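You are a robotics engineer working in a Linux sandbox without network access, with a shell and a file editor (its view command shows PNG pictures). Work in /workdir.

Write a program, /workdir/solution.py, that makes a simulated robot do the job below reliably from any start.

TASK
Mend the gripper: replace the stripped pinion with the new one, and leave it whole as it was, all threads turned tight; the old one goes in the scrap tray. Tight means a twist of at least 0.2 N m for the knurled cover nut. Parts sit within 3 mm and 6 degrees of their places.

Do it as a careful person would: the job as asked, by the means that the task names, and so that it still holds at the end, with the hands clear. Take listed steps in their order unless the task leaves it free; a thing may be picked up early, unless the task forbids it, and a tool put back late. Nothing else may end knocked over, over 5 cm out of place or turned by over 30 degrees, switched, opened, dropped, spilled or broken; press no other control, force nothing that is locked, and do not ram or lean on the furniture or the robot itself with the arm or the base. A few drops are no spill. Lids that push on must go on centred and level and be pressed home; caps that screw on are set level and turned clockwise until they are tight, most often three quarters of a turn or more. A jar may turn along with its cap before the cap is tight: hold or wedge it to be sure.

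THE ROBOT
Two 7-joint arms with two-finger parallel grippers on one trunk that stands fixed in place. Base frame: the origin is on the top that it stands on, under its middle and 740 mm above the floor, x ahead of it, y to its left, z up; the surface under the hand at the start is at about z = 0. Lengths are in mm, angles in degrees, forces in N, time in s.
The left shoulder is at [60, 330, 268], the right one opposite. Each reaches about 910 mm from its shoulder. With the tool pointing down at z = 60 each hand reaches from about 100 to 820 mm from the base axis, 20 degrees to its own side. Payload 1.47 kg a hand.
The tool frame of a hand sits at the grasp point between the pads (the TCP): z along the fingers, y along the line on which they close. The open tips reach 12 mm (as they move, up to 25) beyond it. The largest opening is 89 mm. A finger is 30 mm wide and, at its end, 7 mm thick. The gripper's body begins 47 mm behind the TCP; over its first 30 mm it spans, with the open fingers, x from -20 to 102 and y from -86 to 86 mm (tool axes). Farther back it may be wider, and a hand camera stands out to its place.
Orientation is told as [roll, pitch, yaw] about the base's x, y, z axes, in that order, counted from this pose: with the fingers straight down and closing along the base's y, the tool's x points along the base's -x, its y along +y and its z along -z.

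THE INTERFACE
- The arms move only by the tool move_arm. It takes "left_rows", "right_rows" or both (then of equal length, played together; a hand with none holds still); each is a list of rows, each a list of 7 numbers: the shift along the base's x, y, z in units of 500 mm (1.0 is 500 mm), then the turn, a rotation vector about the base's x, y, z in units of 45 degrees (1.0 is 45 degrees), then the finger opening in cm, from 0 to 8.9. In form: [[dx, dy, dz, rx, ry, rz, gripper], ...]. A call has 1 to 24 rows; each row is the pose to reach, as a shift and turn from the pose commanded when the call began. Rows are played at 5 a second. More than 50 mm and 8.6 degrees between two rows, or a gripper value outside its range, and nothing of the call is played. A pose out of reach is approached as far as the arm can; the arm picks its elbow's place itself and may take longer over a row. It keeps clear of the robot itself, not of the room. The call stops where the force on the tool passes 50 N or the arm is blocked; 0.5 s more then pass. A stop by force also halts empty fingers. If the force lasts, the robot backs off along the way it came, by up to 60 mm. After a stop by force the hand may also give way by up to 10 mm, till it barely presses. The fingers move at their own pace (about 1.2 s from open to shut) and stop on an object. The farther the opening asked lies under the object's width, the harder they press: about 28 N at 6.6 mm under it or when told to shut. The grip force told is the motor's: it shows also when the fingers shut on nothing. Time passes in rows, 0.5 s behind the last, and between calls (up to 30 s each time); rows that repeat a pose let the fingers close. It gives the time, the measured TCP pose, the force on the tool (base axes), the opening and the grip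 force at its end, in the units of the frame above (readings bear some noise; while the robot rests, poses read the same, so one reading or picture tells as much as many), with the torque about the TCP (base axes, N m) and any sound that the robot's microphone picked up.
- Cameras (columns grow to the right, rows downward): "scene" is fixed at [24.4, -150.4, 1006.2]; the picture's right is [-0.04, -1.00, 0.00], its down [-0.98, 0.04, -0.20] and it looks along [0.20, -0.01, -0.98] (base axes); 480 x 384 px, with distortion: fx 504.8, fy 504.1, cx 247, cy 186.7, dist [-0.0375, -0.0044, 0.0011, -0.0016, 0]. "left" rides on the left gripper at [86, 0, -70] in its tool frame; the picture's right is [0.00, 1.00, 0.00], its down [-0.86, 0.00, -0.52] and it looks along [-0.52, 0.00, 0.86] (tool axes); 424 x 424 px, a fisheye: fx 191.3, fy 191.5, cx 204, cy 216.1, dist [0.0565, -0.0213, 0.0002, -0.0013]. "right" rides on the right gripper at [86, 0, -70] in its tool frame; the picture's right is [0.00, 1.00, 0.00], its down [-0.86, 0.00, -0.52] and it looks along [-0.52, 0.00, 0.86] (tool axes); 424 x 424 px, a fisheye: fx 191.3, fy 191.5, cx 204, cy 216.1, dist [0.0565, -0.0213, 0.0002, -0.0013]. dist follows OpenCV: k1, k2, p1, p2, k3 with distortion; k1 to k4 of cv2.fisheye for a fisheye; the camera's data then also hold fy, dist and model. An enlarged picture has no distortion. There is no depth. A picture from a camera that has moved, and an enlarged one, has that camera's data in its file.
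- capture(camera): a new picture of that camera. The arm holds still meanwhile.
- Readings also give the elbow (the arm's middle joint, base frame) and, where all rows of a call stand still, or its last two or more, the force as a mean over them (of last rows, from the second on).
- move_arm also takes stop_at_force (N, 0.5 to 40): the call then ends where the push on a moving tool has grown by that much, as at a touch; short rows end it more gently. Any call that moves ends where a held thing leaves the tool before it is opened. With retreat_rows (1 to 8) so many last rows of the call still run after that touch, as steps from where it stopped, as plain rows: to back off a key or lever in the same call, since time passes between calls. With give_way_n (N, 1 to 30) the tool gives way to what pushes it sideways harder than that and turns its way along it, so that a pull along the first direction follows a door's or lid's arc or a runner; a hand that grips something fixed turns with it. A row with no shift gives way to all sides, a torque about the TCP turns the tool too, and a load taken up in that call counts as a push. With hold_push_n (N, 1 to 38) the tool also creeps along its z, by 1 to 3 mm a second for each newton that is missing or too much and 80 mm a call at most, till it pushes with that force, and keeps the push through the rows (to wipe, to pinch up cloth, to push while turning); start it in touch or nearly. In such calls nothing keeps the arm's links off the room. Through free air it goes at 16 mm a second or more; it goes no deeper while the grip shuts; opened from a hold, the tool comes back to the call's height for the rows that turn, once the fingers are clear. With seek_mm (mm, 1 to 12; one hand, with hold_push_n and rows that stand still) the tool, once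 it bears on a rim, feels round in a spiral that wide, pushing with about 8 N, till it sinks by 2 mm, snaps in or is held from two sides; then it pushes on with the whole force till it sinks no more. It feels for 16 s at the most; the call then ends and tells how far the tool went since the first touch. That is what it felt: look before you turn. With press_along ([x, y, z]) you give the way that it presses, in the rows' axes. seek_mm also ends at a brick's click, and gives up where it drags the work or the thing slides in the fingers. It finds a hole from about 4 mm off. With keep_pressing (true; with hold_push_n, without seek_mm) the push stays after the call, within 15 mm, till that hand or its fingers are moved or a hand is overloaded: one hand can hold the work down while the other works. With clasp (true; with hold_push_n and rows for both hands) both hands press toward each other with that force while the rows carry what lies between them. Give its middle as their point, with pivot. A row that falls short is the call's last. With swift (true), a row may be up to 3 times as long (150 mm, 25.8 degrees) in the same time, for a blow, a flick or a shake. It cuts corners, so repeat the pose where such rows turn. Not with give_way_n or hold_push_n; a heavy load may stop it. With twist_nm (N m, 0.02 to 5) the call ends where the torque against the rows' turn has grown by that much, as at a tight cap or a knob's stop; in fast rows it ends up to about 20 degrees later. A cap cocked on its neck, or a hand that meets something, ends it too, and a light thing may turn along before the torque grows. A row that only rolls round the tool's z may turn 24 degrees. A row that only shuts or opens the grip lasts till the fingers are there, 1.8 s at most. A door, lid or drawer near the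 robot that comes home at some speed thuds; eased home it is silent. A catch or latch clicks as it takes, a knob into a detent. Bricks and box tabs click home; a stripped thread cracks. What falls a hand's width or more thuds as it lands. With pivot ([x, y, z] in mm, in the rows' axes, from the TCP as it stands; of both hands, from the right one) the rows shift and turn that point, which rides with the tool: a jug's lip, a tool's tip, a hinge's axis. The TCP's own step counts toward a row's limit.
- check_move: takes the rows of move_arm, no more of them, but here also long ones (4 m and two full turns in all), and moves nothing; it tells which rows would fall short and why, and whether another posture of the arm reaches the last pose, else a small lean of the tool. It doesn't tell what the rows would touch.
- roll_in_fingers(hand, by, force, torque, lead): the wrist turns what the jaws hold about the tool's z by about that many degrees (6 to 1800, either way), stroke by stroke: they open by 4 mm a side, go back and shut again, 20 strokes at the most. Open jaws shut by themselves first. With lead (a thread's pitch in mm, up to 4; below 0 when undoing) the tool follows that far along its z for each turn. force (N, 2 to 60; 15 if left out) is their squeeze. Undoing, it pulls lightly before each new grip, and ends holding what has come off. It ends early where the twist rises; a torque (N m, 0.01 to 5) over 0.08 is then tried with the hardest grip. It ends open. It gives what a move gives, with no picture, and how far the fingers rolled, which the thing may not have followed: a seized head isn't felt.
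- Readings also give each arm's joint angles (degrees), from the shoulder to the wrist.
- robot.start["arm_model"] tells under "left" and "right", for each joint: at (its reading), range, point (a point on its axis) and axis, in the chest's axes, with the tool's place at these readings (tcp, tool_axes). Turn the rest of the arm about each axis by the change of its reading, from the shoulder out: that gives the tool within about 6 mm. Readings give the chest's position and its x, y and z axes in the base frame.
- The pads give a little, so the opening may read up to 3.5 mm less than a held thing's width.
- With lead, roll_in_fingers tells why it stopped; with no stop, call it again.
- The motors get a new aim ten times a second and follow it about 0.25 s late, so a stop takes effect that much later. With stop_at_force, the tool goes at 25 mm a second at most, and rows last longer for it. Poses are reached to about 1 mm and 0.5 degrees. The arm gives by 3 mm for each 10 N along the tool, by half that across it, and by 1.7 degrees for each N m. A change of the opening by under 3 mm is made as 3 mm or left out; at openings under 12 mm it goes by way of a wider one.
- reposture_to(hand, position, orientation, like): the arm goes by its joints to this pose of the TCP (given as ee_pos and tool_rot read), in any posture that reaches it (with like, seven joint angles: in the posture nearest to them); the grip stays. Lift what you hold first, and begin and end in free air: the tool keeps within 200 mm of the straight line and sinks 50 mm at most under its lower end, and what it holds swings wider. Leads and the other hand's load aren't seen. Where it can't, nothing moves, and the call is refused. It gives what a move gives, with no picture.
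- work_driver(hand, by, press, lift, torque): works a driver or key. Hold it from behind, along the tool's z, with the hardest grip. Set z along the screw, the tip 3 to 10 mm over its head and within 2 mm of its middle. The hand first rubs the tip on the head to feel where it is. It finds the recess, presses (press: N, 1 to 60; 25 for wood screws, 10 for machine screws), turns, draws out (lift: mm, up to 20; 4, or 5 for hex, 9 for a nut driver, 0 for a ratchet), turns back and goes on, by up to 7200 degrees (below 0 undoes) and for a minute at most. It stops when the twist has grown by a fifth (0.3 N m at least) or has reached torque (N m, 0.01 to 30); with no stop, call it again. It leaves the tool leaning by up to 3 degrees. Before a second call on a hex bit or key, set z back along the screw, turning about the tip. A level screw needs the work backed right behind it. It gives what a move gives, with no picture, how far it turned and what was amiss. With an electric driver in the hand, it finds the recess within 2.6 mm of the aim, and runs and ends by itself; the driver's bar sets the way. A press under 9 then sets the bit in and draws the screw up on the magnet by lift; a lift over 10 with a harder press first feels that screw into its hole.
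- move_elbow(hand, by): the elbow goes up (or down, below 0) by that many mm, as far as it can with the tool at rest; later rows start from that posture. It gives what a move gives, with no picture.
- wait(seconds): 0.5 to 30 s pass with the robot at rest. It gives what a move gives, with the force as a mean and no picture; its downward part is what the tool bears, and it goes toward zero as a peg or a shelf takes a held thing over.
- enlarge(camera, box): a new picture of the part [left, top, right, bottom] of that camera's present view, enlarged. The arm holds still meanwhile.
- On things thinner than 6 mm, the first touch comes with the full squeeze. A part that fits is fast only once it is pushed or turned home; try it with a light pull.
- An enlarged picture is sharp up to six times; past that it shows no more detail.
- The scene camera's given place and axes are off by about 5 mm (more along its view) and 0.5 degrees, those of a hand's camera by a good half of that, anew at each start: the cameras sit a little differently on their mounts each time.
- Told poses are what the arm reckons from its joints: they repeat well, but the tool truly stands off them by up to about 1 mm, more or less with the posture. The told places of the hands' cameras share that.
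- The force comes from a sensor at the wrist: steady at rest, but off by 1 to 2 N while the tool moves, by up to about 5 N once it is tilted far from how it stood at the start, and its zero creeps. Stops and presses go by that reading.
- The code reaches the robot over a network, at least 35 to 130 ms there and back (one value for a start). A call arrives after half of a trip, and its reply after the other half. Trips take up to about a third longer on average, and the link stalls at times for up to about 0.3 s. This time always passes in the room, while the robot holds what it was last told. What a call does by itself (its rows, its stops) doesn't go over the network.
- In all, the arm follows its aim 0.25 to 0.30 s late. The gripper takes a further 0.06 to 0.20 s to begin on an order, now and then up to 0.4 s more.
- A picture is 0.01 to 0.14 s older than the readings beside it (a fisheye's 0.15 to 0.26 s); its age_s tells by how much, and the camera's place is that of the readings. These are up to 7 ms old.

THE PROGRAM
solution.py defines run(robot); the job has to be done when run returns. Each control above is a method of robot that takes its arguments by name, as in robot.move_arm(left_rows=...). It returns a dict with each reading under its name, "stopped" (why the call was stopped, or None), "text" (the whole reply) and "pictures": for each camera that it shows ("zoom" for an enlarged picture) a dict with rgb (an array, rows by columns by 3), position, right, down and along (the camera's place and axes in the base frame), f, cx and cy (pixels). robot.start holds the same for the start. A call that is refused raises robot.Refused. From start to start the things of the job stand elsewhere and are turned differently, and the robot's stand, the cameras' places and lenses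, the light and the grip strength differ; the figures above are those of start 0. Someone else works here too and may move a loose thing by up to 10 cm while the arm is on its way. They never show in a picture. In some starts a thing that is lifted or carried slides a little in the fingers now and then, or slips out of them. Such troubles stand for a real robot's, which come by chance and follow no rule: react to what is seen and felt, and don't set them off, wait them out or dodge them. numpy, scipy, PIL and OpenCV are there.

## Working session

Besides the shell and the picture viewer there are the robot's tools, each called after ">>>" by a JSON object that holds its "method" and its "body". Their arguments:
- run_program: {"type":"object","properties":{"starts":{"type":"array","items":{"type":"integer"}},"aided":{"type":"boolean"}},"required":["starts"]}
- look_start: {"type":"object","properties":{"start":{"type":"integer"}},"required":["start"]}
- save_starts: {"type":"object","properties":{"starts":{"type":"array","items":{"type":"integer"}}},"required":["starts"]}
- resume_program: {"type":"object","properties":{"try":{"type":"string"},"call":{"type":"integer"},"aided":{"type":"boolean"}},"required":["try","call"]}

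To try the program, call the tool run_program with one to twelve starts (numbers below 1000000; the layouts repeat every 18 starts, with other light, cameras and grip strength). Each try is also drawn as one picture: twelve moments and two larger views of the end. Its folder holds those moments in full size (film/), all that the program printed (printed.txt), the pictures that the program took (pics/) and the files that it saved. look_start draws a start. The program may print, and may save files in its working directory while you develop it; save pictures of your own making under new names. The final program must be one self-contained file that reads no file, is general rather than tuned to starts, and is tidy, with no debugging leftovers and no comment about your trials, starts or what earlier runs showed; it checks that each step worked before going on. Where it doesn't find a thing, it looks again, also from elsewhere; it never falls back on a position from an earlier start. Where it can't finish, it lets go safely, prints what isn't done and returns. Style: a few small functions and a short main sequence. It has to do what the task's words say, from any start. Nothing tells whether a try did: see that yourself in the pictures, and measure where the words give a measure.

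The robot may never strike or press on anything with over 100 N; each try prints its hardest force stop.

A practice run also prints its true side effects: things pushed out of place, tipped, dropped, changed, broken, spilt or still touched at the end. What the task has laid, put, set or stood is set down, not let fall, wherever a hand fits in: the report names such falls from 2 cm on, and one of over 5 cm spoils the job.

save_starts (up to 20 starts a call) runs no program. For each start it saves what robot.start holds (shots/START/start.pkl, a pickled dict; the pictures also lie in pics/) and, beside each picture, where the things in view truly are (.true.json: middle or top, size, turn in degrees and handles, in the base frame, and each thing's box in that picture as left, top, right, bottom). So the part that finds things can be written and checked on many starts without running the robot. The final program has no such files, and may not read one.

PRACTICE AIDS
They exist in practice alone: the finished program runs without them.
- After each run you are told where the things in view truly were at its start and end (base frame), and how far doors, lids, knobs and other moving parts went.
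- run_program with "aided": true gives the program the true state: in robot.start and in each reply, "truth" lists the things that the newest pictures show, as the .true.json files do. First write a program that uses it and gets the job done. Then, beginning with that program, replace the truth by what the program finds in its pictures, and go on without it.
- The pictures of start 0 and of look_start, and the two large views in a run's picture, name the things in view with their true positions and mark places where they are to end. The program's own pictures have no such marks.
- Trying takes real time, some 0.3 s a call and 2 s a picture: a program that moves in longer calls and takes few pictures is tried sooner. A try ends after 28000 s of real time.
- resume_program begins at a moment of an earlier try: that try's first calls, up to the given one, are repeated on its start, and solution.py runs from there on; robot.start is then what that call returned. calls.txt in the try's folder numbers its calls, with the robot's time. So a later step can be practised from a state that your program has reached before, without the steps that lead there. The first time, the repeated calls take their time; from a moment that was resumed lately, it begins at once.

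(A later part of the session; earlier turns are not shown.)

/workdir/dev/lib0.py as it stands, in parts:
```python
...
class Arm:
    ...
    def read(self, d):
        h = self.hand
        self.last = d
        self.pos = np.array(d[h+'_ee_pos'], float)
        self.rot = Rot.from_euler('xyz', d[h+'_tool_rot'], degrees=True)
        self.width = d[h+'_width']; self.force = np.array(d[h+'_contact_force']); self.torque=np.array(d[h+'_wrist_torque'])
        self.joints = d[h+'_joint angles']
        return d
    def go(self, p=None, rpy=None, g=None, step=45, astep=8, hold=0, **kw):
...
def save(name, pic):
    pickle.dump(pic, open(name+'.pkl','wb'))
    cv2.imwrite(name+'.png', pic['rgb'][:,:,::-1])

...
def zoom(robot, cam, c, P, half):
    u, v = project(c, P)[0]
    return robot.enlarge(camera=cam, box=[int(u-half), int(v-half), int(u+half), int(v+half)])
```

>>> {"method": "run_program", "body": {"starts": [0], "aided": true}}

```text
start 0: the program ran to its end; ended at 14 s after 27 calls; force stops 0; side effects: none; picture: runs/003_start0/film.png
truly, at the start (base frame, mm): gripper jaw middle [298.0, -152.0, 105.0], turned -90.0 degrees; gripper jaw middle [312.0, -208.0, 105.0], turned 90.0 degrees; new pinion middle [329.0, -365.0, 13.0], turned 102.0 degrees; gear cover middle [305.0, -180.0, 91.0], turned -90.0 degrees; knurled cover nut middle [258.0, -180.0, 93.0], turned -90.0 degrees; knurled cover nut middle [352.0, -180.0, 93.0], turned -90.0 degrees; stripped pinion middle [305.0, -180.0, 83.0], turned -90.0 degrees; scrap top [227.0, -1.0, 4.0], turned -79.0 degrees; leaflet middle [520.0, -124.0, 133.0], turned -90.0 degrees; scrap tray middle [227.0, -1.0, 14.0], turned -79.0 degrees
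truly, at the end (base frame, mm): gripper jaw middle [298.0, -152.0, 105.0], turned -90.0 degrees; gripper jaw middle [312.0, -208.0, 105.0], turned 90.0 degrees; new pinion middle [329.0, -365.0, 13.0], turned 102.0 degrees; gear cover middle [305.0, -180.0, 91.0], turned -90.0 degrees; knurled cover nut middle [258.0, -180.0, 93.0], turned -90.0 degrees; knurled cover nut middle [352.0, -180.0, 93.0], turned -90.0 degrees; stripped pinion middle [305.0, -180.0, 83.0], turned -90.0 degrees; scrap top [227.0, -1.0, 4.0], turned -79.0 degrees; leaflet middle [520.0, -124.0, 133.0], turned -90.0 degrees; scrap tray middle [227.0, -1.0, 14.0], turned -79.0 degrees
array([ 313.5, -125.4,  411. ]), 'right': array([-0.001,  1.   ,  0.001]), 'down': array([8.557e-01, 3.000e-04, 5.174e-01]), 'along': array([ 0.5174,  0.0015, -0.8557]), 'f': 684.1, 'cx': -119.2, 'cy': 9.9, 'age_s': 0.185} (424, 424, 3)
{'position': array([ 313.5, -125.4,  411. ]), 'right': array([-0.0011,  1.    ,  0.001 ]), 'down': array([8.557e-01, 4.000e-04, 5.174e-01]), 'along': array([ 0.5174,  0.0015, -0.8557]), 'f': 801.6, 'cx': 83.1, 'cy': -12.3, 'age_s': 0.179} (424, 424, 3)
{'position': array([ 313.5, -125.4,  411. ]), 'right': array([-0.0011,  1.    ,  0.001 ]), 'down': array([8.557e-01, 4.000e-04, 5.174e-01]), 'along': array([ 0.5174,  0.0015, -0.8557]), 'f': 800.6, 'cx': 345.3, 'cy': -12.2, 'age_s': 0.192} (424, 424, 3)
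{'position': array([ 313.5, -125.4,  411. ]), 'right': array([-0.0011,  1.    ,  0.001 ]), 'down': array([8.557e-01, 4.000e-04, 5.174e-01]), 'along': array([ 0.5174,  0.0015, -0.8557]), 'f': 680.5, 'cx': 545.7, 'cy': 10.5, 'age_s': 0.196} (424, 424, 3)
{'position': array([ 313.5, -125.4,  411. ]), 'right': array([-0.0011,  1.    ,  0.001 ]), 'down': array([8.557e-01, 4.000e-04, 5.174e-01]), 'along': array([ 0.5174,  0.0015, -0.8557]), 'f': 759.4, 'cx': -84.1, 'cy': 310.4, 'age_s': 0.176} (424, 424, 3)
{'position': array([ 313.5, -125.4,  411. ]), 'right': array([-0.0011,  1.    ,  0.001 ]), 'down': array([8.557e-01, 4.000e-04, 5.174e-01]), 'along': array([ 0.5174,  0.0015, -0.8557]), 'f': 855.6, 'cx': 211.8, 'cy': 317.6, 'age_s': 0.179} (424, 424, 3)
{'position': array([ 313.5, -125.4,  411. ]), 'right': array([-1.1e-03,  1.0e+00,  9.0e-04]), 'down': array([8.557e-01, 4.000e-04, 5.174e-01]), 'along': array([ 0.5174,  0.0014, -0.8557]), 'f': 756.7, 'cx': 511.4, 'cy': 310.0, 'age_s': 0.172} (424, 424, 3)
t: 14.1
left_ee_pos: [300.4, 199.1, 386.3]
left_tool_rot: [0.0, 0.0, 0.0]
left_contact_force: [0.0, 0.0, -0.3]
left_wrist_torque: [-0.01, 0.0, 0.0]
left_width: 88.8
left_grasp_force: 0.1
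left_joint angles: [41.3, -38.4, -7.8, 123.7, -4.9, 94.4, -145.2]
left_elbow: [-40.7, 428.1, 530.0]
right_ee_pos: [390.1, -365.7, 120.6]
right_tool_rot: [0.0, 0.0, 0.0]
right_contact_force: [0.2, 0.3, 0.1]
right_wrist_torque: [-0.05, 0.02, 0.0]
right_width: 88.8
right_grasp_force: 0.0
right_joint angles: [-71.3, -38.1, 65.2, 150.8, 42.6, 55.9, 140.9]
right_elbow: [53.1, -160.1, 512.0]
right joints allow a turn about the tool's z of: [50.0, -350.0]
chest position: [-0.1, 0.1, 268.0]
chest axes: [[1.0, 0.0, 0.0], [0.0, 1.0, 0.0], [0.0, 0.0, 1.0]]
```

```bash
cd /workdir; ls -R runs/003_start0 | head -100; head -60 runs/003_start0/printed.txt; cat runs/003_start0/calls.txt | cut -c1-200
```

```text
runs/003_start0:
calls.txt
film
film.png
leaf.pkl
leaf.png
leaf0.pkl
leaf0.png
leaf1.pkl
leaf1.png
leaf2.pkl
leaf2.png
leaf3.pkl
leaf3.png
leaf4.pkl
leaf4.png
leaf5.pkl
leaf5.png
leaf6.pkl
leaf6.png
near.pkl
near.png
near_z.pkl
near_z.png
near_z2.pkl
near_z2.png
near_z3.pkl
near_z3.png
pics
pin.pkl
pin.png
pin2.pkl
pin2.png
pin2_z.pkl
pin2_z.png
pin_z.pkl
pin_z.png
printed.txt
side.pkl
side.png
solution.py
top.pkl
top.png
top_z.pkl
top_z.png
z_scene.pkl
z_scene.png

runs/003_start0/film:
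00_0s.png
01_0s.png
02_6s.png
03_6s.png
04_6s.png
05_6s.png
06_11s.png
07_11s.png
08_11s.png
09_11s.png
10_14s.png
11_14s.png

runs/003_start0/pics:
000_left.json
000_left.png
000_right.json
000_right.png
000_scene.json
000_scene.png
001_zoom.json
001_zoom.png
005_right.json
005_right.png
006_zoom.json
006_zoom.png
007_zoom.json
007_zoom.png
008_zoom.json
008_zoom.png
009_zoom.json
009_zoom.png
010_zoom.json
010_zoom.png
011_zoom.json
011_zoom.png
012_zoom.json
012_zoom.png
014_right.json
014_right.png
015_zoom.json
015_zoom.png
017_right.json
017_right.png
018_zoom.json
018_zoom.png
019_zoom.json
019_zoom.png
020_zoom.json
020_zoom.png
023_right.json
4.25 times; it has an f, cx and cy of its own
{'position': array([  24.4, -150.4, 1006.2]), 'right': array([-0.0421, -0.9991,  0.    ]), 'down': array([-0.9788,  0.0412, -0.2004]), 'along': array([ 0.2003, -0.0084, -0.9797]), 'f': 2143.3, 'cx': 184.3, 'cy': 391.0, 'age_s': 0.068} (384, 480, 3)
t: 2.7
left_ee_pos: [300.4, 198.8, 386.3]
left_tool_rot: [0.0, 0.0, 0.0]
left_contact_force: [0.0, 0.0, -0.3]
left_wrist_torque: [-0.01, 0.0, 0.0]
left_width: 88.8
left_grasp_force: 0.0
left_joint angles: [41.3, -38.3, -7.8, 123.7, -4.8, 94.4, -145.2]
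left_elbow: [-41.0, 428.0, 530.2]
right_ee_pos: [454.3, -468.3, 338.6]
right_tool_rot: [0.0, -0.1, 0.1]
right_contact_force: [0.0, 0.0, 0.1]
right_wrist_torque: [0.0, -0.01, 0.0]
right_width: 88.8
right_grasp_force: 0.0
right_joint angles: [-68.1, -16.8, 41.7, 111.2, 11.2, 81.6, 150.7]
right_elbow: [75.0, -272.9, 559.9]
left joints allow a turn about the tool's z of: [120.0, -360.0]
chest position: [-0.1, 0.1, 268.0]
chest axes: [[1.0, 0.0, 0.0], [0.0, 1.0, 0.0], [0.0, 0.0, 1.0]] dict_keys([])
t: 5.6
left_ee_pos: [300.4, 199.1, 386.2]
left_tool_rot: [0.0, 0.0, 0.0]
left_contact_force: [0.0, 0.0, -0.1]
left_wrist_torque: [0.0, 0.0, 0.0]
left_width: 88.8
left_grasp_force: 0.0
left_joint angles: [41.3, -38.4, -7.8, 123.7, -4.9, 94.4, -145.2]
left_elbow: [-41.1, 429.0, 529.8]
right_ee_pos: [399.5, -124.9, 340.4]
right_tool_rot: [0.0, -0.1, 0.1]
right_contact_force: [-0.1, 0.2, -0.1]
right_wrist_torque: [-0.04, -0.02, 0.0]
right_width: 88.8
right_grasp_force: 0.1
right_joint angles: [-63.4, -55.6, 56.7, 110.8, 45.0, 102.8, 169.8]
right_elbow: [-1.8, -108.9, 456.9]
right joints allow a turn about the tool's z of: [20.0, -360.0]
chest position: [-0.1, 0.1, 268.0]
chest axes: [[1.0, 0.0, 0.0], [0.0, 1.0, 0.0], [0.0, 0.0, 1.0]] dict_keys([])
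{'position': array([ 313.5, -125.4,  411. ]), 'right': array([-0.001,  1.   ,  0.001]), 'down': array([8.557e-01, 3.000e-04, 5.174e-01]), 'along': array([ 0.5174,  0.0015, -0.8557]), 'f': 684.1, 'cx': -119.2, 'cy': 9.9, 'age_s': 0.185} (424, 424, 3)
{'position': array([ 313.5, -125.4,  411. ]), 'right': array([-0.0011,  1.    ,  0.001 ]), 'down': array([8.557e-01, 4.000e-04, 5.174e-01]), 'along': array([ 0.5174,  0.0015, -0.8557]), 'f': 801.6, 'cx': 83.1, 'cy': -12.3, 'age_s': 0.179} (424, 424, 3)
{'position': array([ 313.5, -125.4,  411. ]), 'right': array([-0.0011,  1.    ,  0.001 ]), 'down': array([8.557e-01, 4.000e-04, 5.174e-01]), 'along': array([ 0.5174,  0.0015, -0.8557]), 'f': 800.6, 'cx': 345.3, 'cy': -12.2, 'age_s': 0.192} (424, 424, 3)
{'position': array([ 313.5, -125.4,  411. ]), 'right': array([-0.0011,  1.    ,  0.001 ]), 'down': array([8.557e-01, 4.000e-04, 5.174e-01]), 'along': array([ 0.5174,  0.0015, -0.8557]), 'f': 680.5, 'cx': 545.7, 'cy': 10.5, 'age_s': 0.196} (424, 424, 3)
{'position': array([ 313.5, -125.4,  411. ]), 'right': array([-0.0011,  1.    ,  0.001 ]), 'down': array([8.557e-01, 4.000e-04, 5.174e-01]), 'along': array([ 0.5174,  0.0015, -0.8557]), 'f': 759.4, 'cx': -84.1, 'cy': 310.4, 'age_s': 0.176} (424, 424, 3)
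{'position': array([ 313.5, -125.4,  411. ]), 'right': array([-0.0011,  1.    ,  0.001 ]), 'down': array([8.557e-01, 4.000e-04, 5.174e-01]), 'along': array([ 0.5174,  0.0015, -0.8557]), 'f': 855.6, 'cx': 211.8, 'cy': 317.6, 'age_s': 0.179} (424, 424, 3)
{'position': array([ 313.5, -125.4,  411. ]), 'right': array([-1.1e-03,  1.0e+00,  9.0e-04]), 'down': array([8.557e-01, 4.000e-04, 5.174e-01]), 'along': array([ 0.5174,  0.0014, -0.8557]), 'f': 756.7, 'cx': 511.4, 'cy': 310.0, 'age_s': 0.172} (424, 424, 3)
t: 14.1
left_ee_pos: [300.4, 199.1, 386.3]
left_tool_rot: [0.0, 0.0, 0.0]
left_contact_force: [0.0, 0.0, -0.3]
left_wrist_torque: [-0.01, 0.0, 0.0]
left_width: 88.8
left_grasp_force: 0.1
left_joint angles: [41.3, -38.4, -7.8, 123.7, -4.9, 94.4, -145.2]
left_elbow: [-40.7, 428.1, 530.0]
right_ee_pos: [390.1, -365.7, 120.6]
right_tool_rot: [0.0, 0.0, 0.0]
1 0.1 s enlarge
2 2.7 s move_arm
3 5.6 s move_arm
4 5.7 s capture
5 5.8 s enlarge
6 5.8 s enlarge
7 5.9 s enlarge
8 6.0 s enlarge
9 6.1 s enlarge
10 6.1 s enlarge
11 6.2 s enlarge
12 8.2 s move_arm
13 8.3 s capture
14 8.3 s enlarge
15 9.5 s move_arm
16 9.6 s capture
17 9.7 s enlarge
18 9.7 s enlarge
19 9.8 s enlarge
20 11.4 s move_arm
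21 11.5 s capture
22 12.9 s move_arm
23 13.0 s capture
24 13.1 s enlarge
25 14.1 s move_arm
26 14.1 s capture
27 14.2 s enlarge
```

View /workdir/runs/003_start0/film.png

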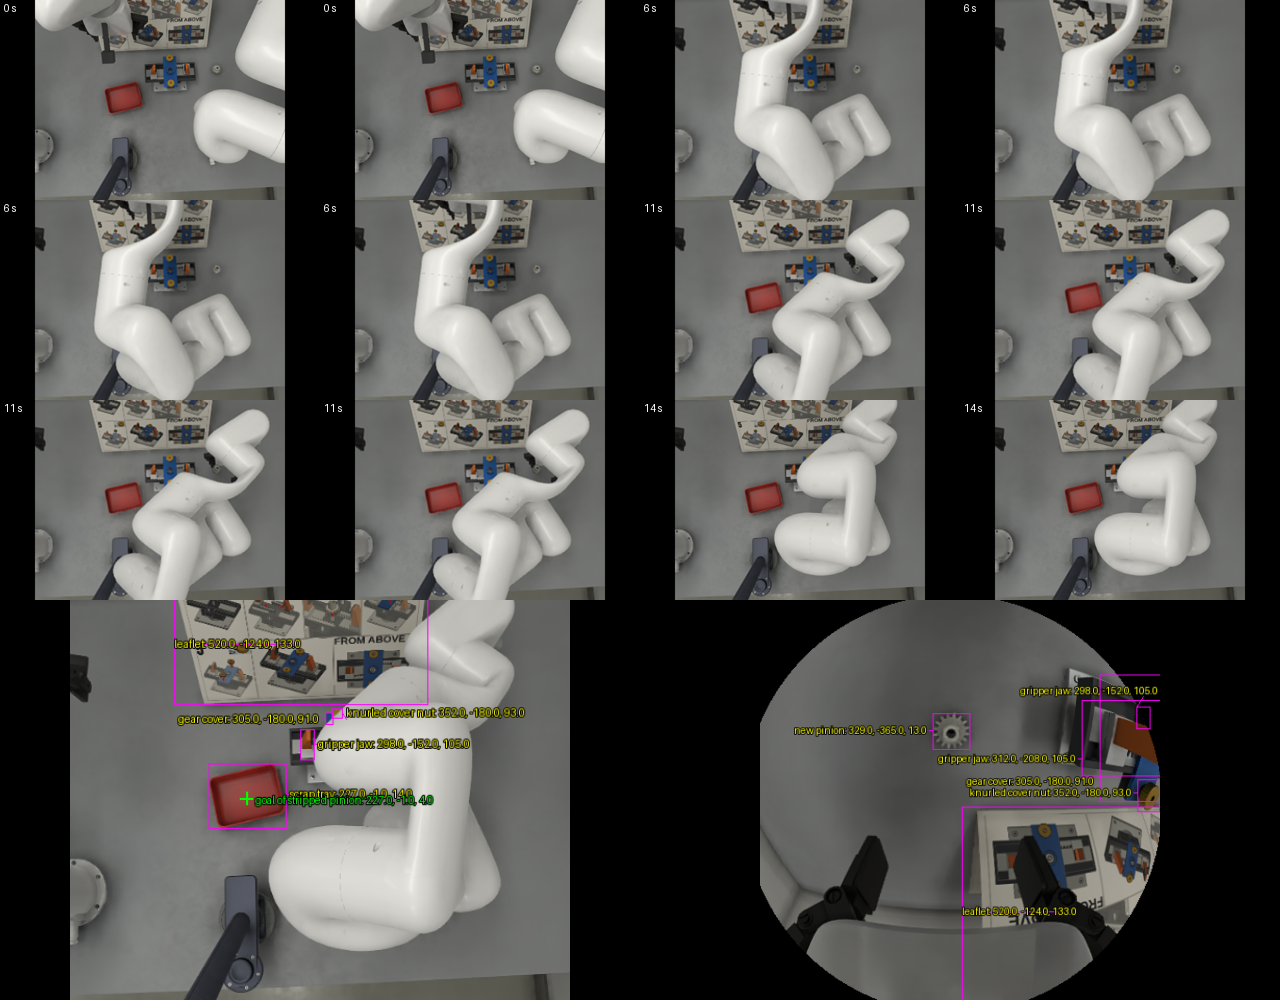

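```bash
cd /workdir; cat > dev/mont.py <<'EOF'
import sys, cv2, numpy as np
def mont(out, files, cols=3, size=None, rot=False):
    ims=[]
    for f in files:
        im=cv2.imread(f) if isinstance(f,str) else f
        if rot: im=cv2.rotate(im,cv2.ROTATE_180)
        if size: im=cv2.resize(im,(int(size*im.shape[1]/im.shape[0]),size),interpolation=cv2.INTER_CUBIC)
        im=np.ascontiguousarray(im)
        if isinstance(f,str): cv2.putText(im,f.split('/')[-1][:-4],(3,14),0,0.5,(0,255,255),1)
        ims.append(im)
    h=max(i.shape[0] for i in ims); w=max(i.shape[1] for i in ims)
    rows=(len(ims)+cols-1)//cols
    M=np.zeros((rows*h,cols*w,3),np.uint8)
    for k,im in enumerate(ims): M[k//cols*h:k//cols*h+im.shape[0],k%cols*w:k%cols*w+im.shape[1]]=im
    cv2.imwrite(out,M)
if __name__=='__main__':
    mont(sys.argv[1], sys.argv[4:], int(sys.argv[2]), int(sys.argv[3]) or None)
EOF
cd dev; python3 -c "
from mont import mont
r='../runs/003_start0/'
mont('m1.png',[r+f'leaf{i}.png' for i in range(7)]+[r+'leaf.png'],4,rot=True)
mont('m2.png',[r+f+'.png' for f in 'top top_z near near_z near_z2 near_z3 pin pin_z pin2_z'.split()],3)
"
```

```text
(no output)
```

View /workdir/dev/m1.png

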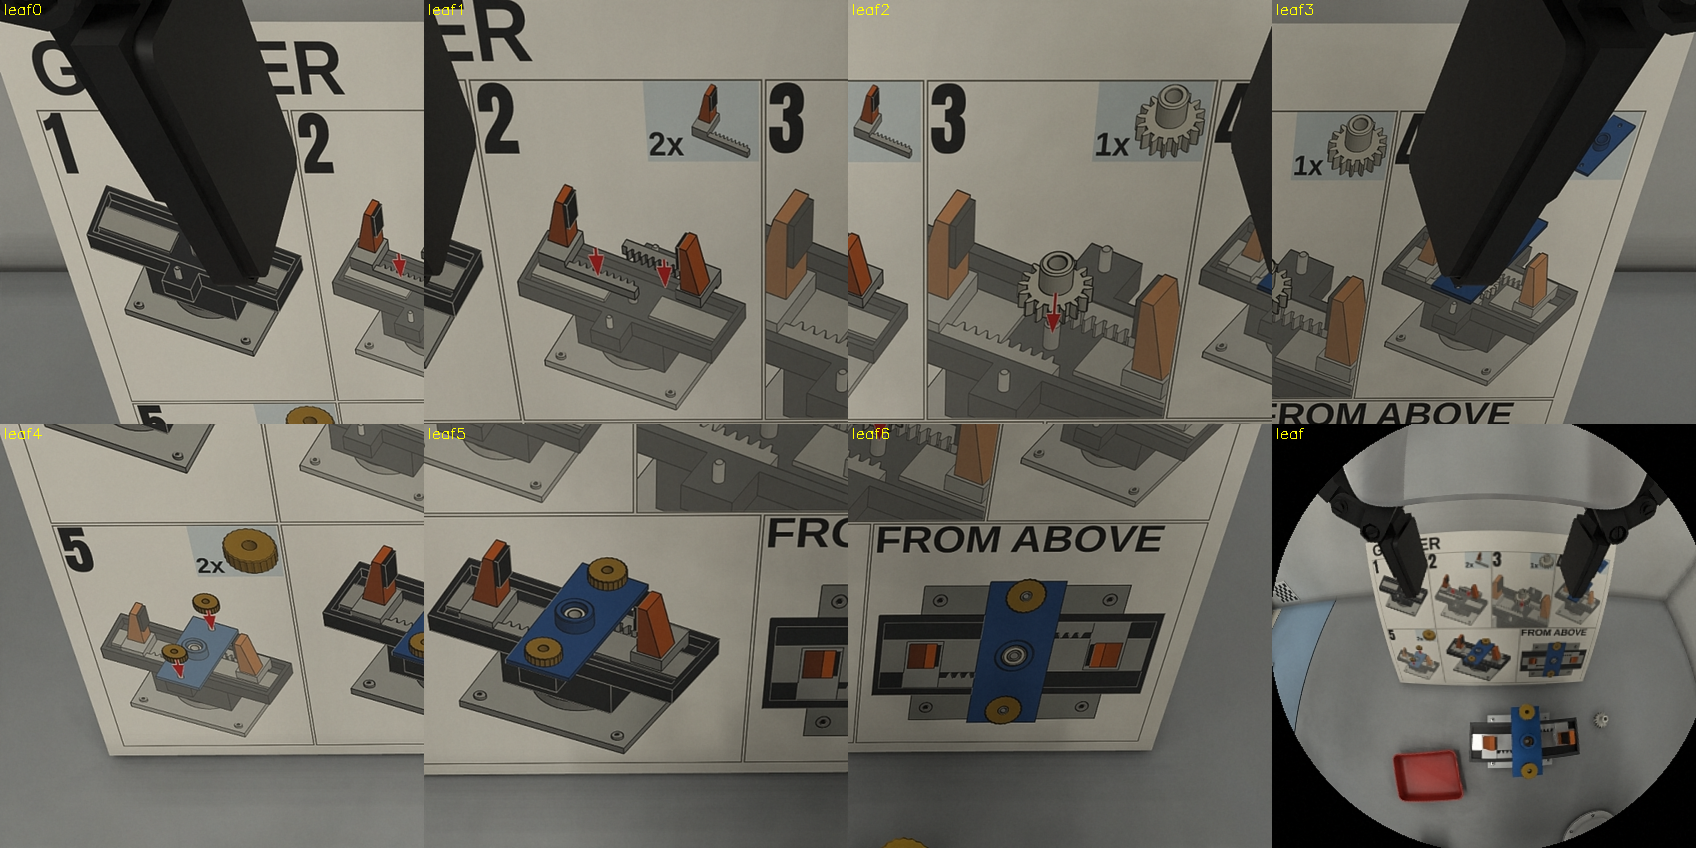

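View /workdir/dev/m2.png

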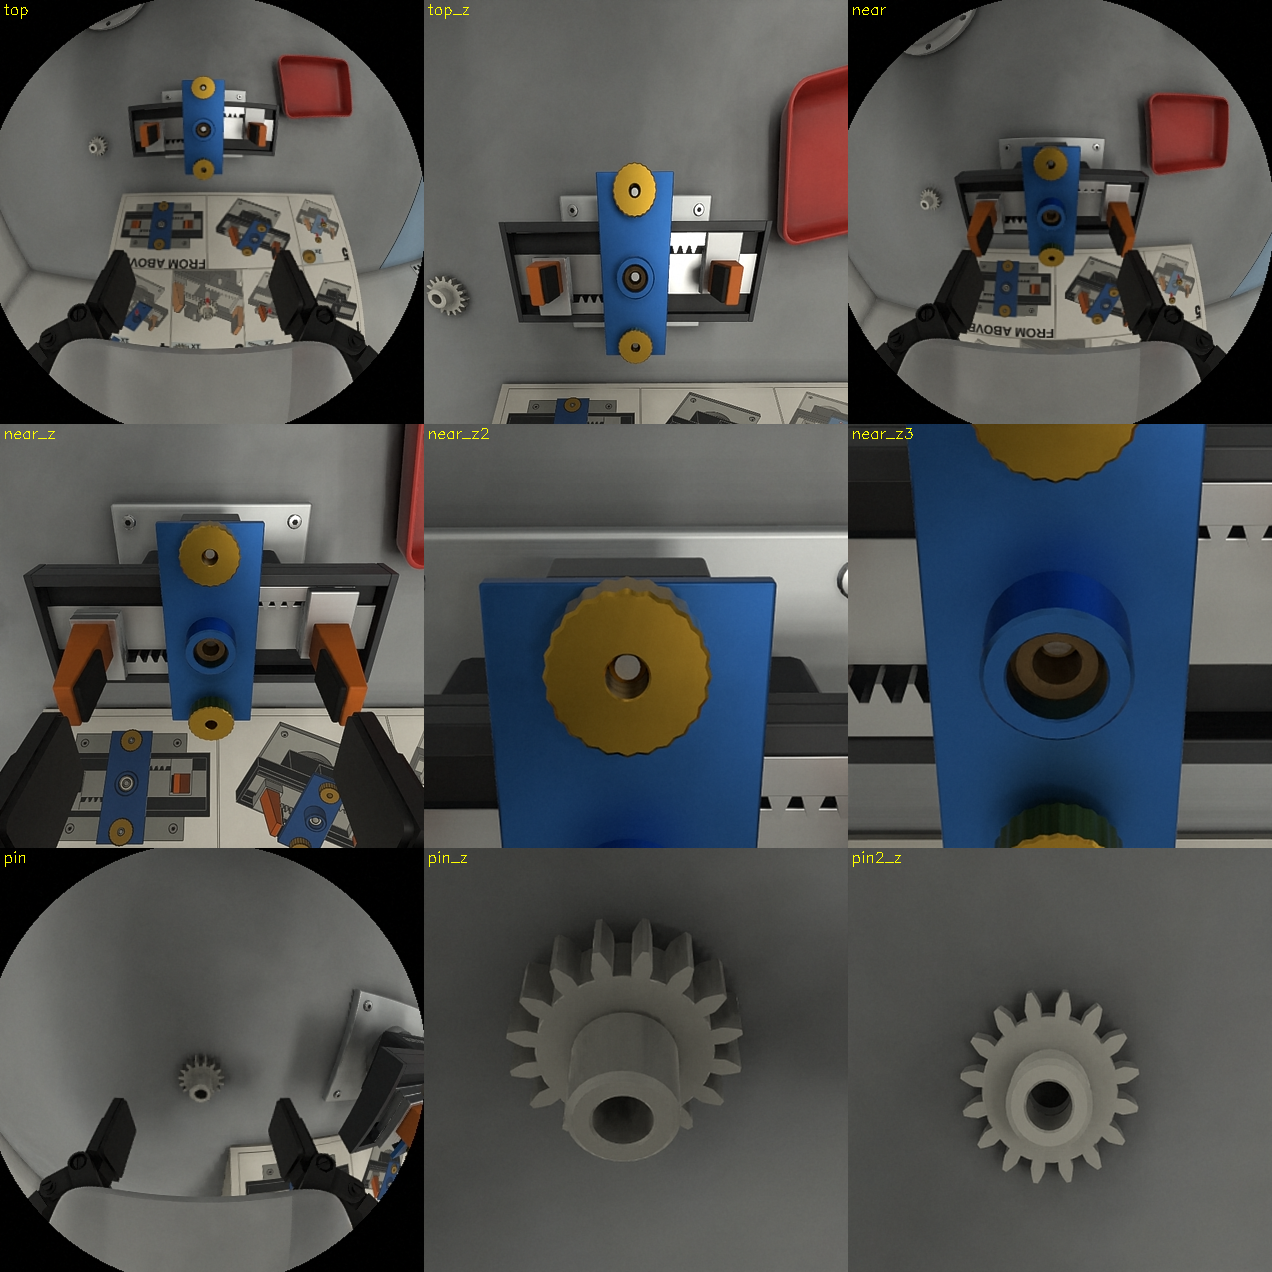

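```bash
cd /workdir; cat >> dev/lib0.py <<'EOF'

def brief(a, tag=''):
    d = a.last
    extra = [l for l in d['text'].split('\n') if not l.startswith(('t:', 'left_', 'right_', 'chest'))]
    print(f"[{tag}] t={d['t']} pos={a.pos} rot={d[a.hand+'_tool_rot']} w={a.width} gf={d[a.hand+'_grasp_force']} F={a.force} T={a.torque} j={a.joints} stop={d['stopped']} {extra}")
def truth(d, names=('nut','cover','pinion','jaw')):
    for t in d.get('truth', []) if isinstance(d.get('truth'), list) else d.get('truth', {}).get('things', []):
        if any(n in t['name'] for n in names): print('    ', t['name'], t.get('centre'), t.get('yaw'), t.get('tilt'), t.get('foot_top_z'))
def snap(robot, cam, name, P=None, half=50):
    d = robot.capture(camera=cam); c = d['pictures'][cam]
    if P is not None:
        d2 = zoom(robot, cam, c, P, half); c = d2['pictures']['zoom']
    save(name, c)
    return d
EOF
cat dev/lib0.py > solution.py; cat >> solution.py <<'EOF'

def run(robot):
    print(type(robot.start['truth']), robot.start['truth'])
    L = Arm(robot,'left'); R = Arm(robot,'right')
    L.go([330,150,300],[0,0,45]); brief(L)
    L.go([330,150,45]); brief(L)
    for g in [8.9, 6.0, 4.0, 2.6, 1.4, 0]:
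        L.go([330,150,35], g=g, hold=4); brief(L, 'open')
        L.go([330,150,5], stop_at_force=3, step=1.5); brief(L, f'touch {g}')
    L.go([330,150,100]); snap(robot,'left','shut')
    L.go([300,50,200], g=4.0)
    R.go([380,-420,250],[0,0,0]); brief(R)
    R.go([330,-400,130],[35,0,0]); brief(R)
    snap(robot,'right','obs0')
    snap(robot,'right','obs1',[305,-180,90],60)
    L.go([258,-180,200],[0,0,90]); brief(L)
    L.go([258,-180,125]); brief(L)
    snap(robot,'right','obs2',[258,-180,120],60)
    snap(robot,'left','own2')
EOF
```

```text
(no output)
```

>>> {"method": "run_program", "body": {"starts": [0], "aided": true}}

```text
start 0: the program ran to its end; ended at 38 s after 27 calls; force stops 0; side effects: none; picture: runs/004_start0/film.png
truly, at the start (base frame, mm): gripper jaw middle [298.0, -152.0, 105.0], turned -90.0 degrees; gripper jaw middle [312.0, -208.0, 105.0], turned 90.0 degrees; new pinion middle [329.0, -365.0, 13.0], turned 102.0 degrees; gear cover middle [305.0, -180.0, 91.0], turned -90.0 degrees; knurled cover nut middle [258.0, -180.0, 93.0], turned -90.0 degrees; knurled cover nut middle [352.0, -180.0, 93.0], turned -90.0 degrees; stripped pinion middle [305.0, -180.0, 83.0], turned -90.0 degrees; scrap top [227.0, -1.0, 4.0], turned -79.0 degrees; leaflet middle [520.0, -124.0, 133.0], turned -90.0 degrees; scrap tray middle [227.0, -1.0, 14.0], turned -79.0 degrees
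truly, at the end (base frame, mm): gripper jaw middle [298.0, -152.0, 105.0], turned -90.0 degrees; gripper jaw middle [312.0, -208.0, 105.0], turned 90.0 degrees; new pinion middle [329.0, -365.0, 13.0], turned 102.0 degrees; gear cover middle [305.0, -180.0, 91.0], turned -90.0 degrees; knurled cover nut middle [258.0, -180.0, 93.0], turned -90.0 degrees; knurled cover nut middle [352.0, -180.0, 93.0], turned -90.0 degrees; stripped pinion middle [305.0, -180.0, 83.0], turned -90.0 degrees; scrap top [227.0, -1.0, 4.0], turned -79.0 degrees; scrap tray middle [227.0, -1.0, 14.0], turned -79.0 degrees; leaflet middle [520.0, -124.0, 133.0], turned -90.0 degrees
 w=14.0 gf=0.2 F=[ 0.2  0.1 -0.2] T=[-0.03  0.02  0.  ] j=[35.1, -2.7, -1.4, 158.8, -0.2, 23.9, -101.2] stop=None ["left joints allow a turn about the tool's z of: [70.0, -270.0]"]
[touch 1.4] t=25.5 pos=[329.8 150.   25.2] rot=[0.0, 0.0, 44.9] w=14.0 gf=0.1 F=[0.2 0.1 0.2] T=[-0.02  0.05  0.  ] j=[35.1, -0.6, -1.4, 158.8, -0.1, 21.7, -101.3] stop=stopped in row 8 (left hand): the force on the tool changed by as much as was asked; the commanded pose now lies on the row's line, as far along as the tool got ["left joints allow a turn about the tool's z of: [70.0, -270.0]", "stopped in row 8 (left hand): the force on the tool changed by as much as was asked; the commanded pose now lies on the row's line, as far along as the tool got"]
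[open] t=27.1 pos=[329.4 150.3  35. ] rot=[0.0, 0.0, 44.9] w=0.0 gf=22.8 F=[ 0.3  0.2 -0.1] T=[-0.04  0.05  0.  ] j=[35.0, -2.8, -1.4, 158.8, -0.2, 24.0, -101.2] stop=None ["left joints allow a turn about the tool's z of: [70.0, -270.0]"]
[touch 0] t=29.5 pos=[330.1 149.8  24.3] rot=[0.0, 0.0, 44.9] w=0.0 gf=23.3 F=[-0.1  0.3  0.8] T=[-0.03  0.04  0.  ] j=[35.0, -0.3, -1.3, 158.8, 0.0, 21.5, -101.3] stop=stopped in row 9 (left hand): the force on the tool changed by as much as was asked; the commanded pose now lies on the row's line, as far along as the tool got ["left joints allow a turn about the tool's z of: [70.0, -270.0]", "stopped in row 9 (left hand): the force on the tool changed by as much as was asked; the commanded pose now lies on the row's line, as far along as the tool got"]
[] t=33.1 pos=[ 379.1 -419.7  249.6] rot=[-0.1, -0.2, 0.1] w=88.8 gf=0.1 F=[ 0.1  0.1 -0.5] T=[ 0.    0.03 -0.01] j=[-59.5, -35.9, 36.2, 139.0, 21.3, 72.3, 144.4] stop=None ["right joints allow a turn about the tool's z of: [60.0, -360.0]"]
[] t=34.7 pos=[ 329.9 -400.4  130.3] rot=[35.1, -0.1, -0.2] w=88.8 gf=0.0 F=[ 0.   0.1 -0.2] T=[-0.01  0.01  0.  ] j=[-59.9, -13.8, 23.6, 149.3, 34.6, 71.0, 122.5] stop=None ["right joints allow a turn about the tool's z of: [50.0, -300.0]"]
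[] t=36.8 pos=[ 257.5 -180.4  199.9] rot=[0.2, 0.0, 90.2] w=40.0 gf=0.1 F=[-0.2  0.4 -0.3] T=[-0.04 -0.03  0.01] j=[50.1, 17.1, 21.1, 101.2, -6.7, 63.0, -16.4] stop=None ["left joints allow a turn about the tool's z of: [30.0, -200.0]"]
[] t=37.8 pos=[ 257.3 -180.2  125.2] rot=[0.2, 0.0, 90.2] w=40.0 gf=0.0 F=[-0.1  0.1  0.1] T=[ 0.   -0.01  0.  ] j=[50.5, 22.2, 20.3, 107.0, -9.3, 52.5, -14.6] stop=None ["left joints allow a turn about the tool's z of: [190.0, -200.0]"]
```

```bash
cd /workdir; cut -c1-170 runs/004_start0/printed.txt | grep -v open; cd dev; r=../runs/004_start0; python3 mont.py m1.png 3 0 $r/shut.png $r/obs0.png $r/obs1.png $r/obs2.png $r/own2.png $r/film/11*.png
```

```text
<class 'list'> [{'name': 'gripper jaw', 'centre': [298.0, -152.0, 105.0], 'size': [88.0, 38.0, 70.0], 'yaw': -90.0, 'tilt': 0, 'foot_top_z': [70.0, 140.0]}, {'name': 'gri
[] t=1.8 pos=[329.8 150.3 299.3] rot=[-0.1, 0.4, 45.1] w=88.8 gf=0.2 F=[ 0.  -0.1  0.1] T=[0.01 0.   0.  ] j=[35.5, -30.4, -1.7, 133.3, -0.5, 77.1, -100.7] stop=None ["le
[] t=3.7 pos=[329.8 150.1  45.5] rot=[0.0, 0.0, 45.0] w=88.8 gf=0.1 F=[0.2 0.1 0.3] T=[-0.03  0.    0.01] j=[35.7, -5.1, -2.1, 158.6, -0.5, 26.5, -101.0] stop=None ["left
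[touch 8.9] t=9.4 pos=[330.2 149.7  12.3] rot=[0.0, 0.0, 45.0] w=88.8 gf=0.0 F=[-0.2 -0.3  0.6] T=[0.04 0.   0.01] j=[35.6, 2.5, -1.9, 158.7, 0.2, 18.8, -101.4] stop=stop
[touch 6.0] t=13.8 pos=[330.  150.2  20.9] rot=[0.0, 0.0, 45.0] w=59.9 gf=0.1 F=[0.  0.3 0.6] T=[-0.05 -0.01  0.  ] j=[35.4, 0.4, -1.7, 158.9, 0.0, 20.8, -101.4] stop=sto
[touch 4.0] t=17.8 pos=[330.2 150.2  24.2] rot=[0.0, 0.0, 45.0] w=40.0 gf=0.1 F=[0.1 0.1 0.7] T=[-0.02  0.01  0.01] j=[35.3, -0.3, -1.6, 158.8, -0.1, 21.5, -101.3] stop=s
[touch 2.6] t=21.6 pos=[329.9 150.   25.2] rot=[0.0, 0.0, 44.9] w=25.9 gf=0.0 F=[0.4 0.  0.3] T=[-0.02  0.05  0.01] j=[35.2, -0.5, -1.5, 158.8, -0.1, 21.7, -101.3] stop=s
[touch 1.4] t=25.5 pos=[329.8 150.   25.2] rot=[0.0, 0.0, 44.9] w=14.0 gf=0.1 F=[0.2 0.1 0.2] T=[-0.02  0.05  0.  ] j=[35.1, -0.6, -1.4, 158.8, -0.1, 21.7, -101.3] stop=s
[touch 0] t=29.5 pos=[330.1 149.8  24.3] rot=[0.0, 0.0, 44.9] w=0.0 gf=23.3 F=[-0.1  0.3  0.8] T=[-0.03  0.04  0.  ] j=[35.0, -0.3, -1.3, 158.8, 0.0, 21.5, -101.3] stop=s
[] t=33.1 pos=[ 379.1 -419.7  249.6] rot=[-0.1, -0.2, 0.1] w=88.8 gf=0.1 F=[ 0.1  0.1 -0.5] T=[ 0.    0.03 -0.01] j=[-59.5, -35.9, 36.2, 139.0, 21.3, 72.3, 144.4] stop=No
[] t=34.7 pos=[ 329.9 -400.4  130.3] rot=[35.1, -0.1, -0.2] w=88.8 gf=0.0 F=[ 0.   0.1 -0.2] T=[-0.01  0.01  0.  ] j=[-59.9, -13.8, 23.6, 149.3, 34.6, 71.0, 122.5] stop=N
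[] t=36.8 pos=[ 257.5 -180.4  199.9] rot=[0.2, 0.0, 90.2] w=40.0 gf=0.1 F=[-0.2  0.4 -0.3] T=[-0.04 -0.03  0.01] j=[50.1, 17.1, 21.1, 101.2, -6.7, 63.0, -16.4] stop=None 
[] t=37.8 pos=[ 257.3 -180.2  125.2] rot=[0.2, 0.0, 90.2] w=40.0 gf=0.0 F=[-0.1  0.1  0.1] T=[ 0.   -0.01  0.  ] j=[50.5, 22.2, 20.3, 107.0, -9.3, 52.5, -14.6] stop=None 
```

View /workdir/dev/m1.png

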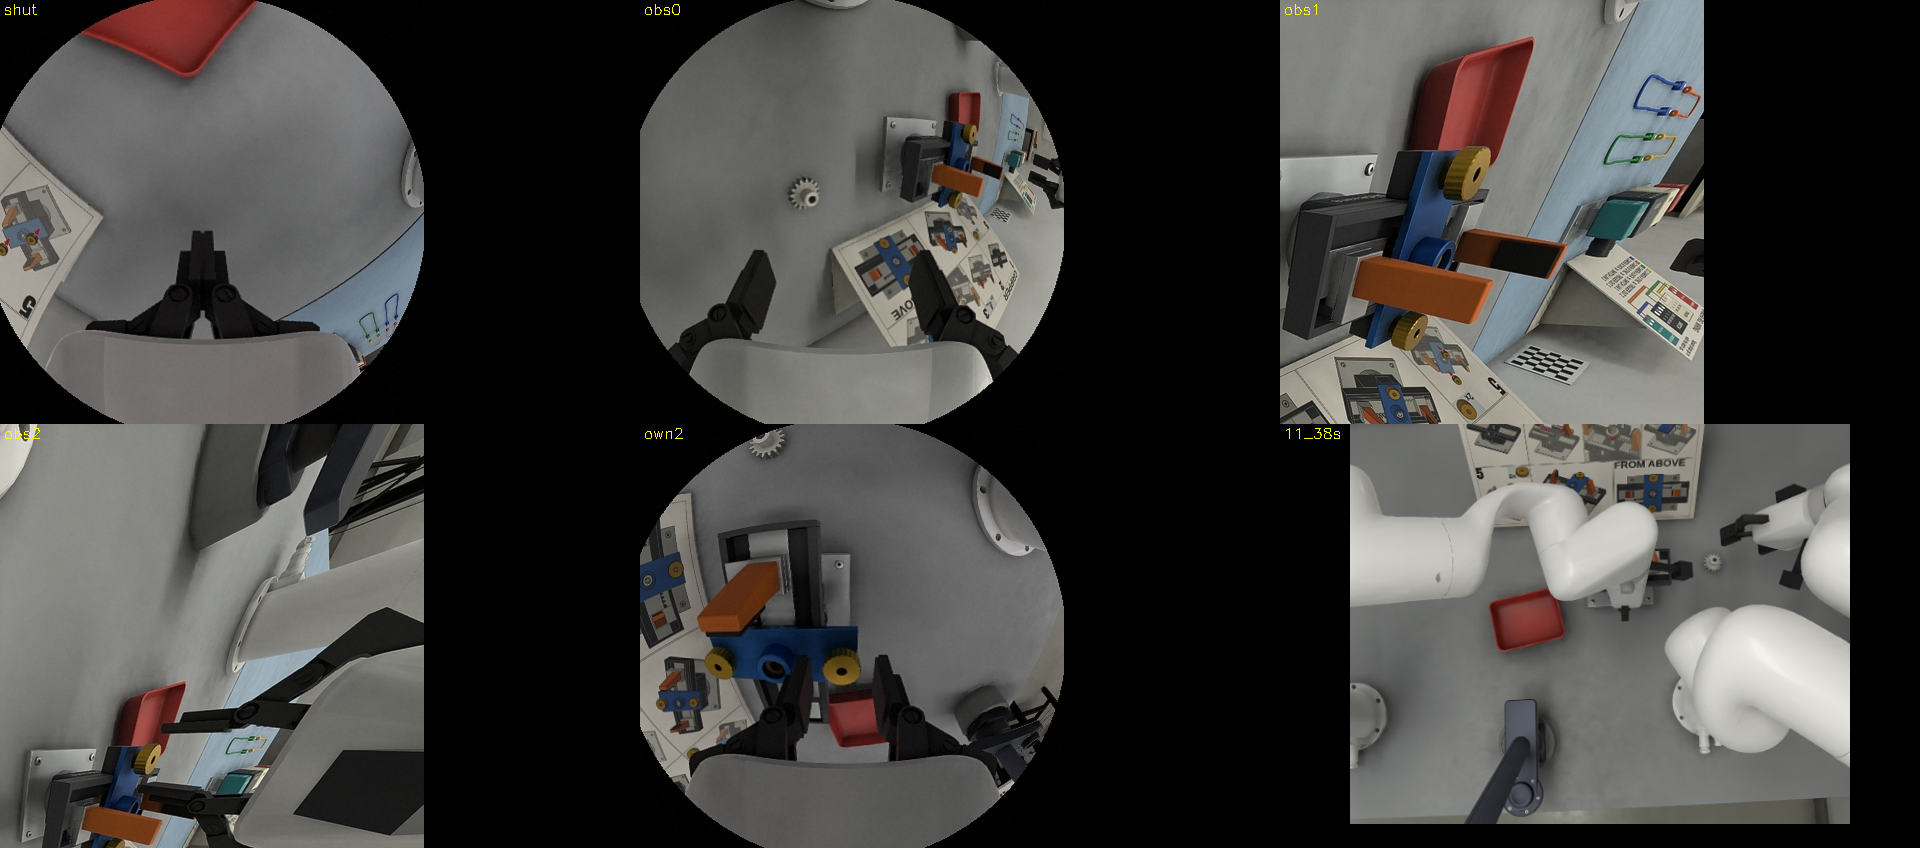

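```bash
cd /workdir; cat dev/lib0.py > solution.py; cat >> solution.py <<'EOF'

def run(robot):
    L = Arm(robot,'left'); R = Arm(robot,'right')
    L.go([258,-180,115],[0,0,90], hold=2); brief(L)
    L.go(g=2.0, hold=4); brief(L)
    snap(robot,'left','grip',[258,-180,100],50)
    snap(robot,'right','obs',[258,-180,100],35)
    for i in range(8):
        d = L.read(robot.roll_in_fingers(hand='left', by=-180, lead=-1.0, force=30)); brief(L,'roll')
        if i==0: print({k:v for k,v in d.items() if not k.startswith(('left','right','truth','text'))})
        d = snap(robot,'right',f'obs{i}',[258,-180,100],35); truth(d,('nut',))
        if d['left_width']<27 and 'off' in L.last['text']: break
EOF
```

```text
(no output)
```

>>> {"method": "resume_program", "body": {"try": "runs/004_start0", "call": 27, "aided": true}}

```text
start 0: the program crashed; ended at 53 s after 9 calls; force stops 0; side effects: none; picture: runs/005_start0/film.png
truly, at the start (base frame, mm): gripper jaw middle [298.0, -152.0, 105.0], turned -90.0 degrees; gripper jaw middle [312.0, -208.0, 105.0], turned 90.0 degrees; new pinion middle [329.0, -365.0, 13.0], turned 102.0 degrees; gear cover middle [305.0, -180.0, 91.0], turned -90.0 degrees; knurled cover nut middle [258.0, -180.0, 93.0], turned -90.0 degrees; knurled cover nut middle [352.0, -180.0, 93.0], turned -90.0 degrees; stripped pinion middle [305.0, -180.0, 83.0], turned -90.0 degrees; scrap top [227.0, -1.0, 4.0], turned -79.0 degrees; leaflet middle [520.0, -124.0, 133.0], turned -90.0 degrees; scrap tray middle [227.0, -1.0, 14.0], turned -79.0 degrees
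truly, at the end (base frame, mm): gripper jaw middle [298.0, -152.0, 105.0], turned -90.0 degrees; gripper jaw middle [312.0, -208.0, 105.0], turned 90.0 degrees; new pinion middle [329.0, -365.0, 13.0], turned 102.0 degrees; gear cover middle [305.0, -180.0, 91.0], turned -90.0 degrees; knurled cover nut middle [258.0, -180.0, 94.0], turned 90.0 degrees; knurled cover nut middle [352.0, -180.0, 93.0], turned -90.0 degrees; stripped pinion middle [305.0, -180.0, 83.0], turned -90.0 degrees; scrap top [227.0, -1.0, 4.0], turned -79.0 degrees; scrap tray middle [227.0, -1.0, 14.0], turned -79.0 degrees; leaflet middle [520.0, -124.0, 133.0], turned -90.0 degrees
[] t=39.2 pos=[ 258.2 -180.2  115.9] rot=[-0.4, 0.1, 89.7] w=40.0 gf=0.1 F=[ 0.  -0.1  0.3] T=[ 0.    0.02 -0.01] j=[50.8, 23.0, 20.0, 107.8, -10.4, 50.7, -14.4] stop=None ["left joints allow a turn about the tool's z of: [190.0, -200.0]"]
[] t=41.4 pos=[ 258.1 -180.1  115.9] rot=[-0.4, 0.1, 89.7] w=25.9 gf=21.0 F=[-0.1 -0.1  0.2] T=[ 0.01 -0.02  0.  ] j=[50.7, 22.9, 20.1, 107.8, -10.3, 50.7, -14.5] stop=None ["left joints allow a turn about the tool's z of: [190.0, -200.0]"]
[roll] t=52.5 pos=[ 258.2 -179.   116.3] rot=[0.2, 0.0, -90.1] w=38.9 gf=0.1 F=[-0.1  0.2  0. ] T=[-0.02 -0.01  0.  ] j=[74.2, 21.7, -6.0, 108.0, 2.6, 50.4, 156.9] stop=None ['fingers rolled: -180.0', 'strokes: 2']
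{'stopped': None, 't': 52.5, 'chest position': [-0.1, 0.1, 268.0], 'chest axes': [[1.0, 0.0, 0.0], [0.0, 1.0, 0.0], [0.0, 0.0, 1.0]], 'fingers rolled': -180.0, 'strokes': 2, 'pictures': {}}
     knurled cover nut [258.0, -180.0, 94.0] 90.0 0 [86.0, 101.0]
     knurled cover nut [352.0, -180.0, 93.0] -90.0 0 [86.0, 101.0]
Traceback (most recent call last):
  File "solution.py", line 85, in run
    if d['left_width']<27 and 'off' in L.last['text']: break
       ~^^^^^^^^^^^^^^
KeyError: 'left_width'
```

```bash
cd /workdir; cat dev/lib0.py > solution.py; cat >> solution.py <<'EOF'

def run(robot):
    L = Arm(robot,'left'); R = Arm(robot,'right')
    L.go([258,-180,115],[0,0,90], hold=2); brief(L)
    L.go(g=2.0, hold=4); brief(L)
    snap(robot,'left','grip',[258,-180,100],50)
    snap(robot,'right','obs',[258,-180,100],35)
    for i in range(8):
        d = L.read(robot.roll_in_fingers(hand='left', by=-360, lead=-1.0, force=30)); brief(L,'roll')
        d = snap(robot,'right',f'obs{i}',[258,-180,100],35); truth(d,('nut',))
        if L.width<28: break
    snap(robot,'left','grip2',[258,-180,100],50)
EOF
```

```text
(no output)
```

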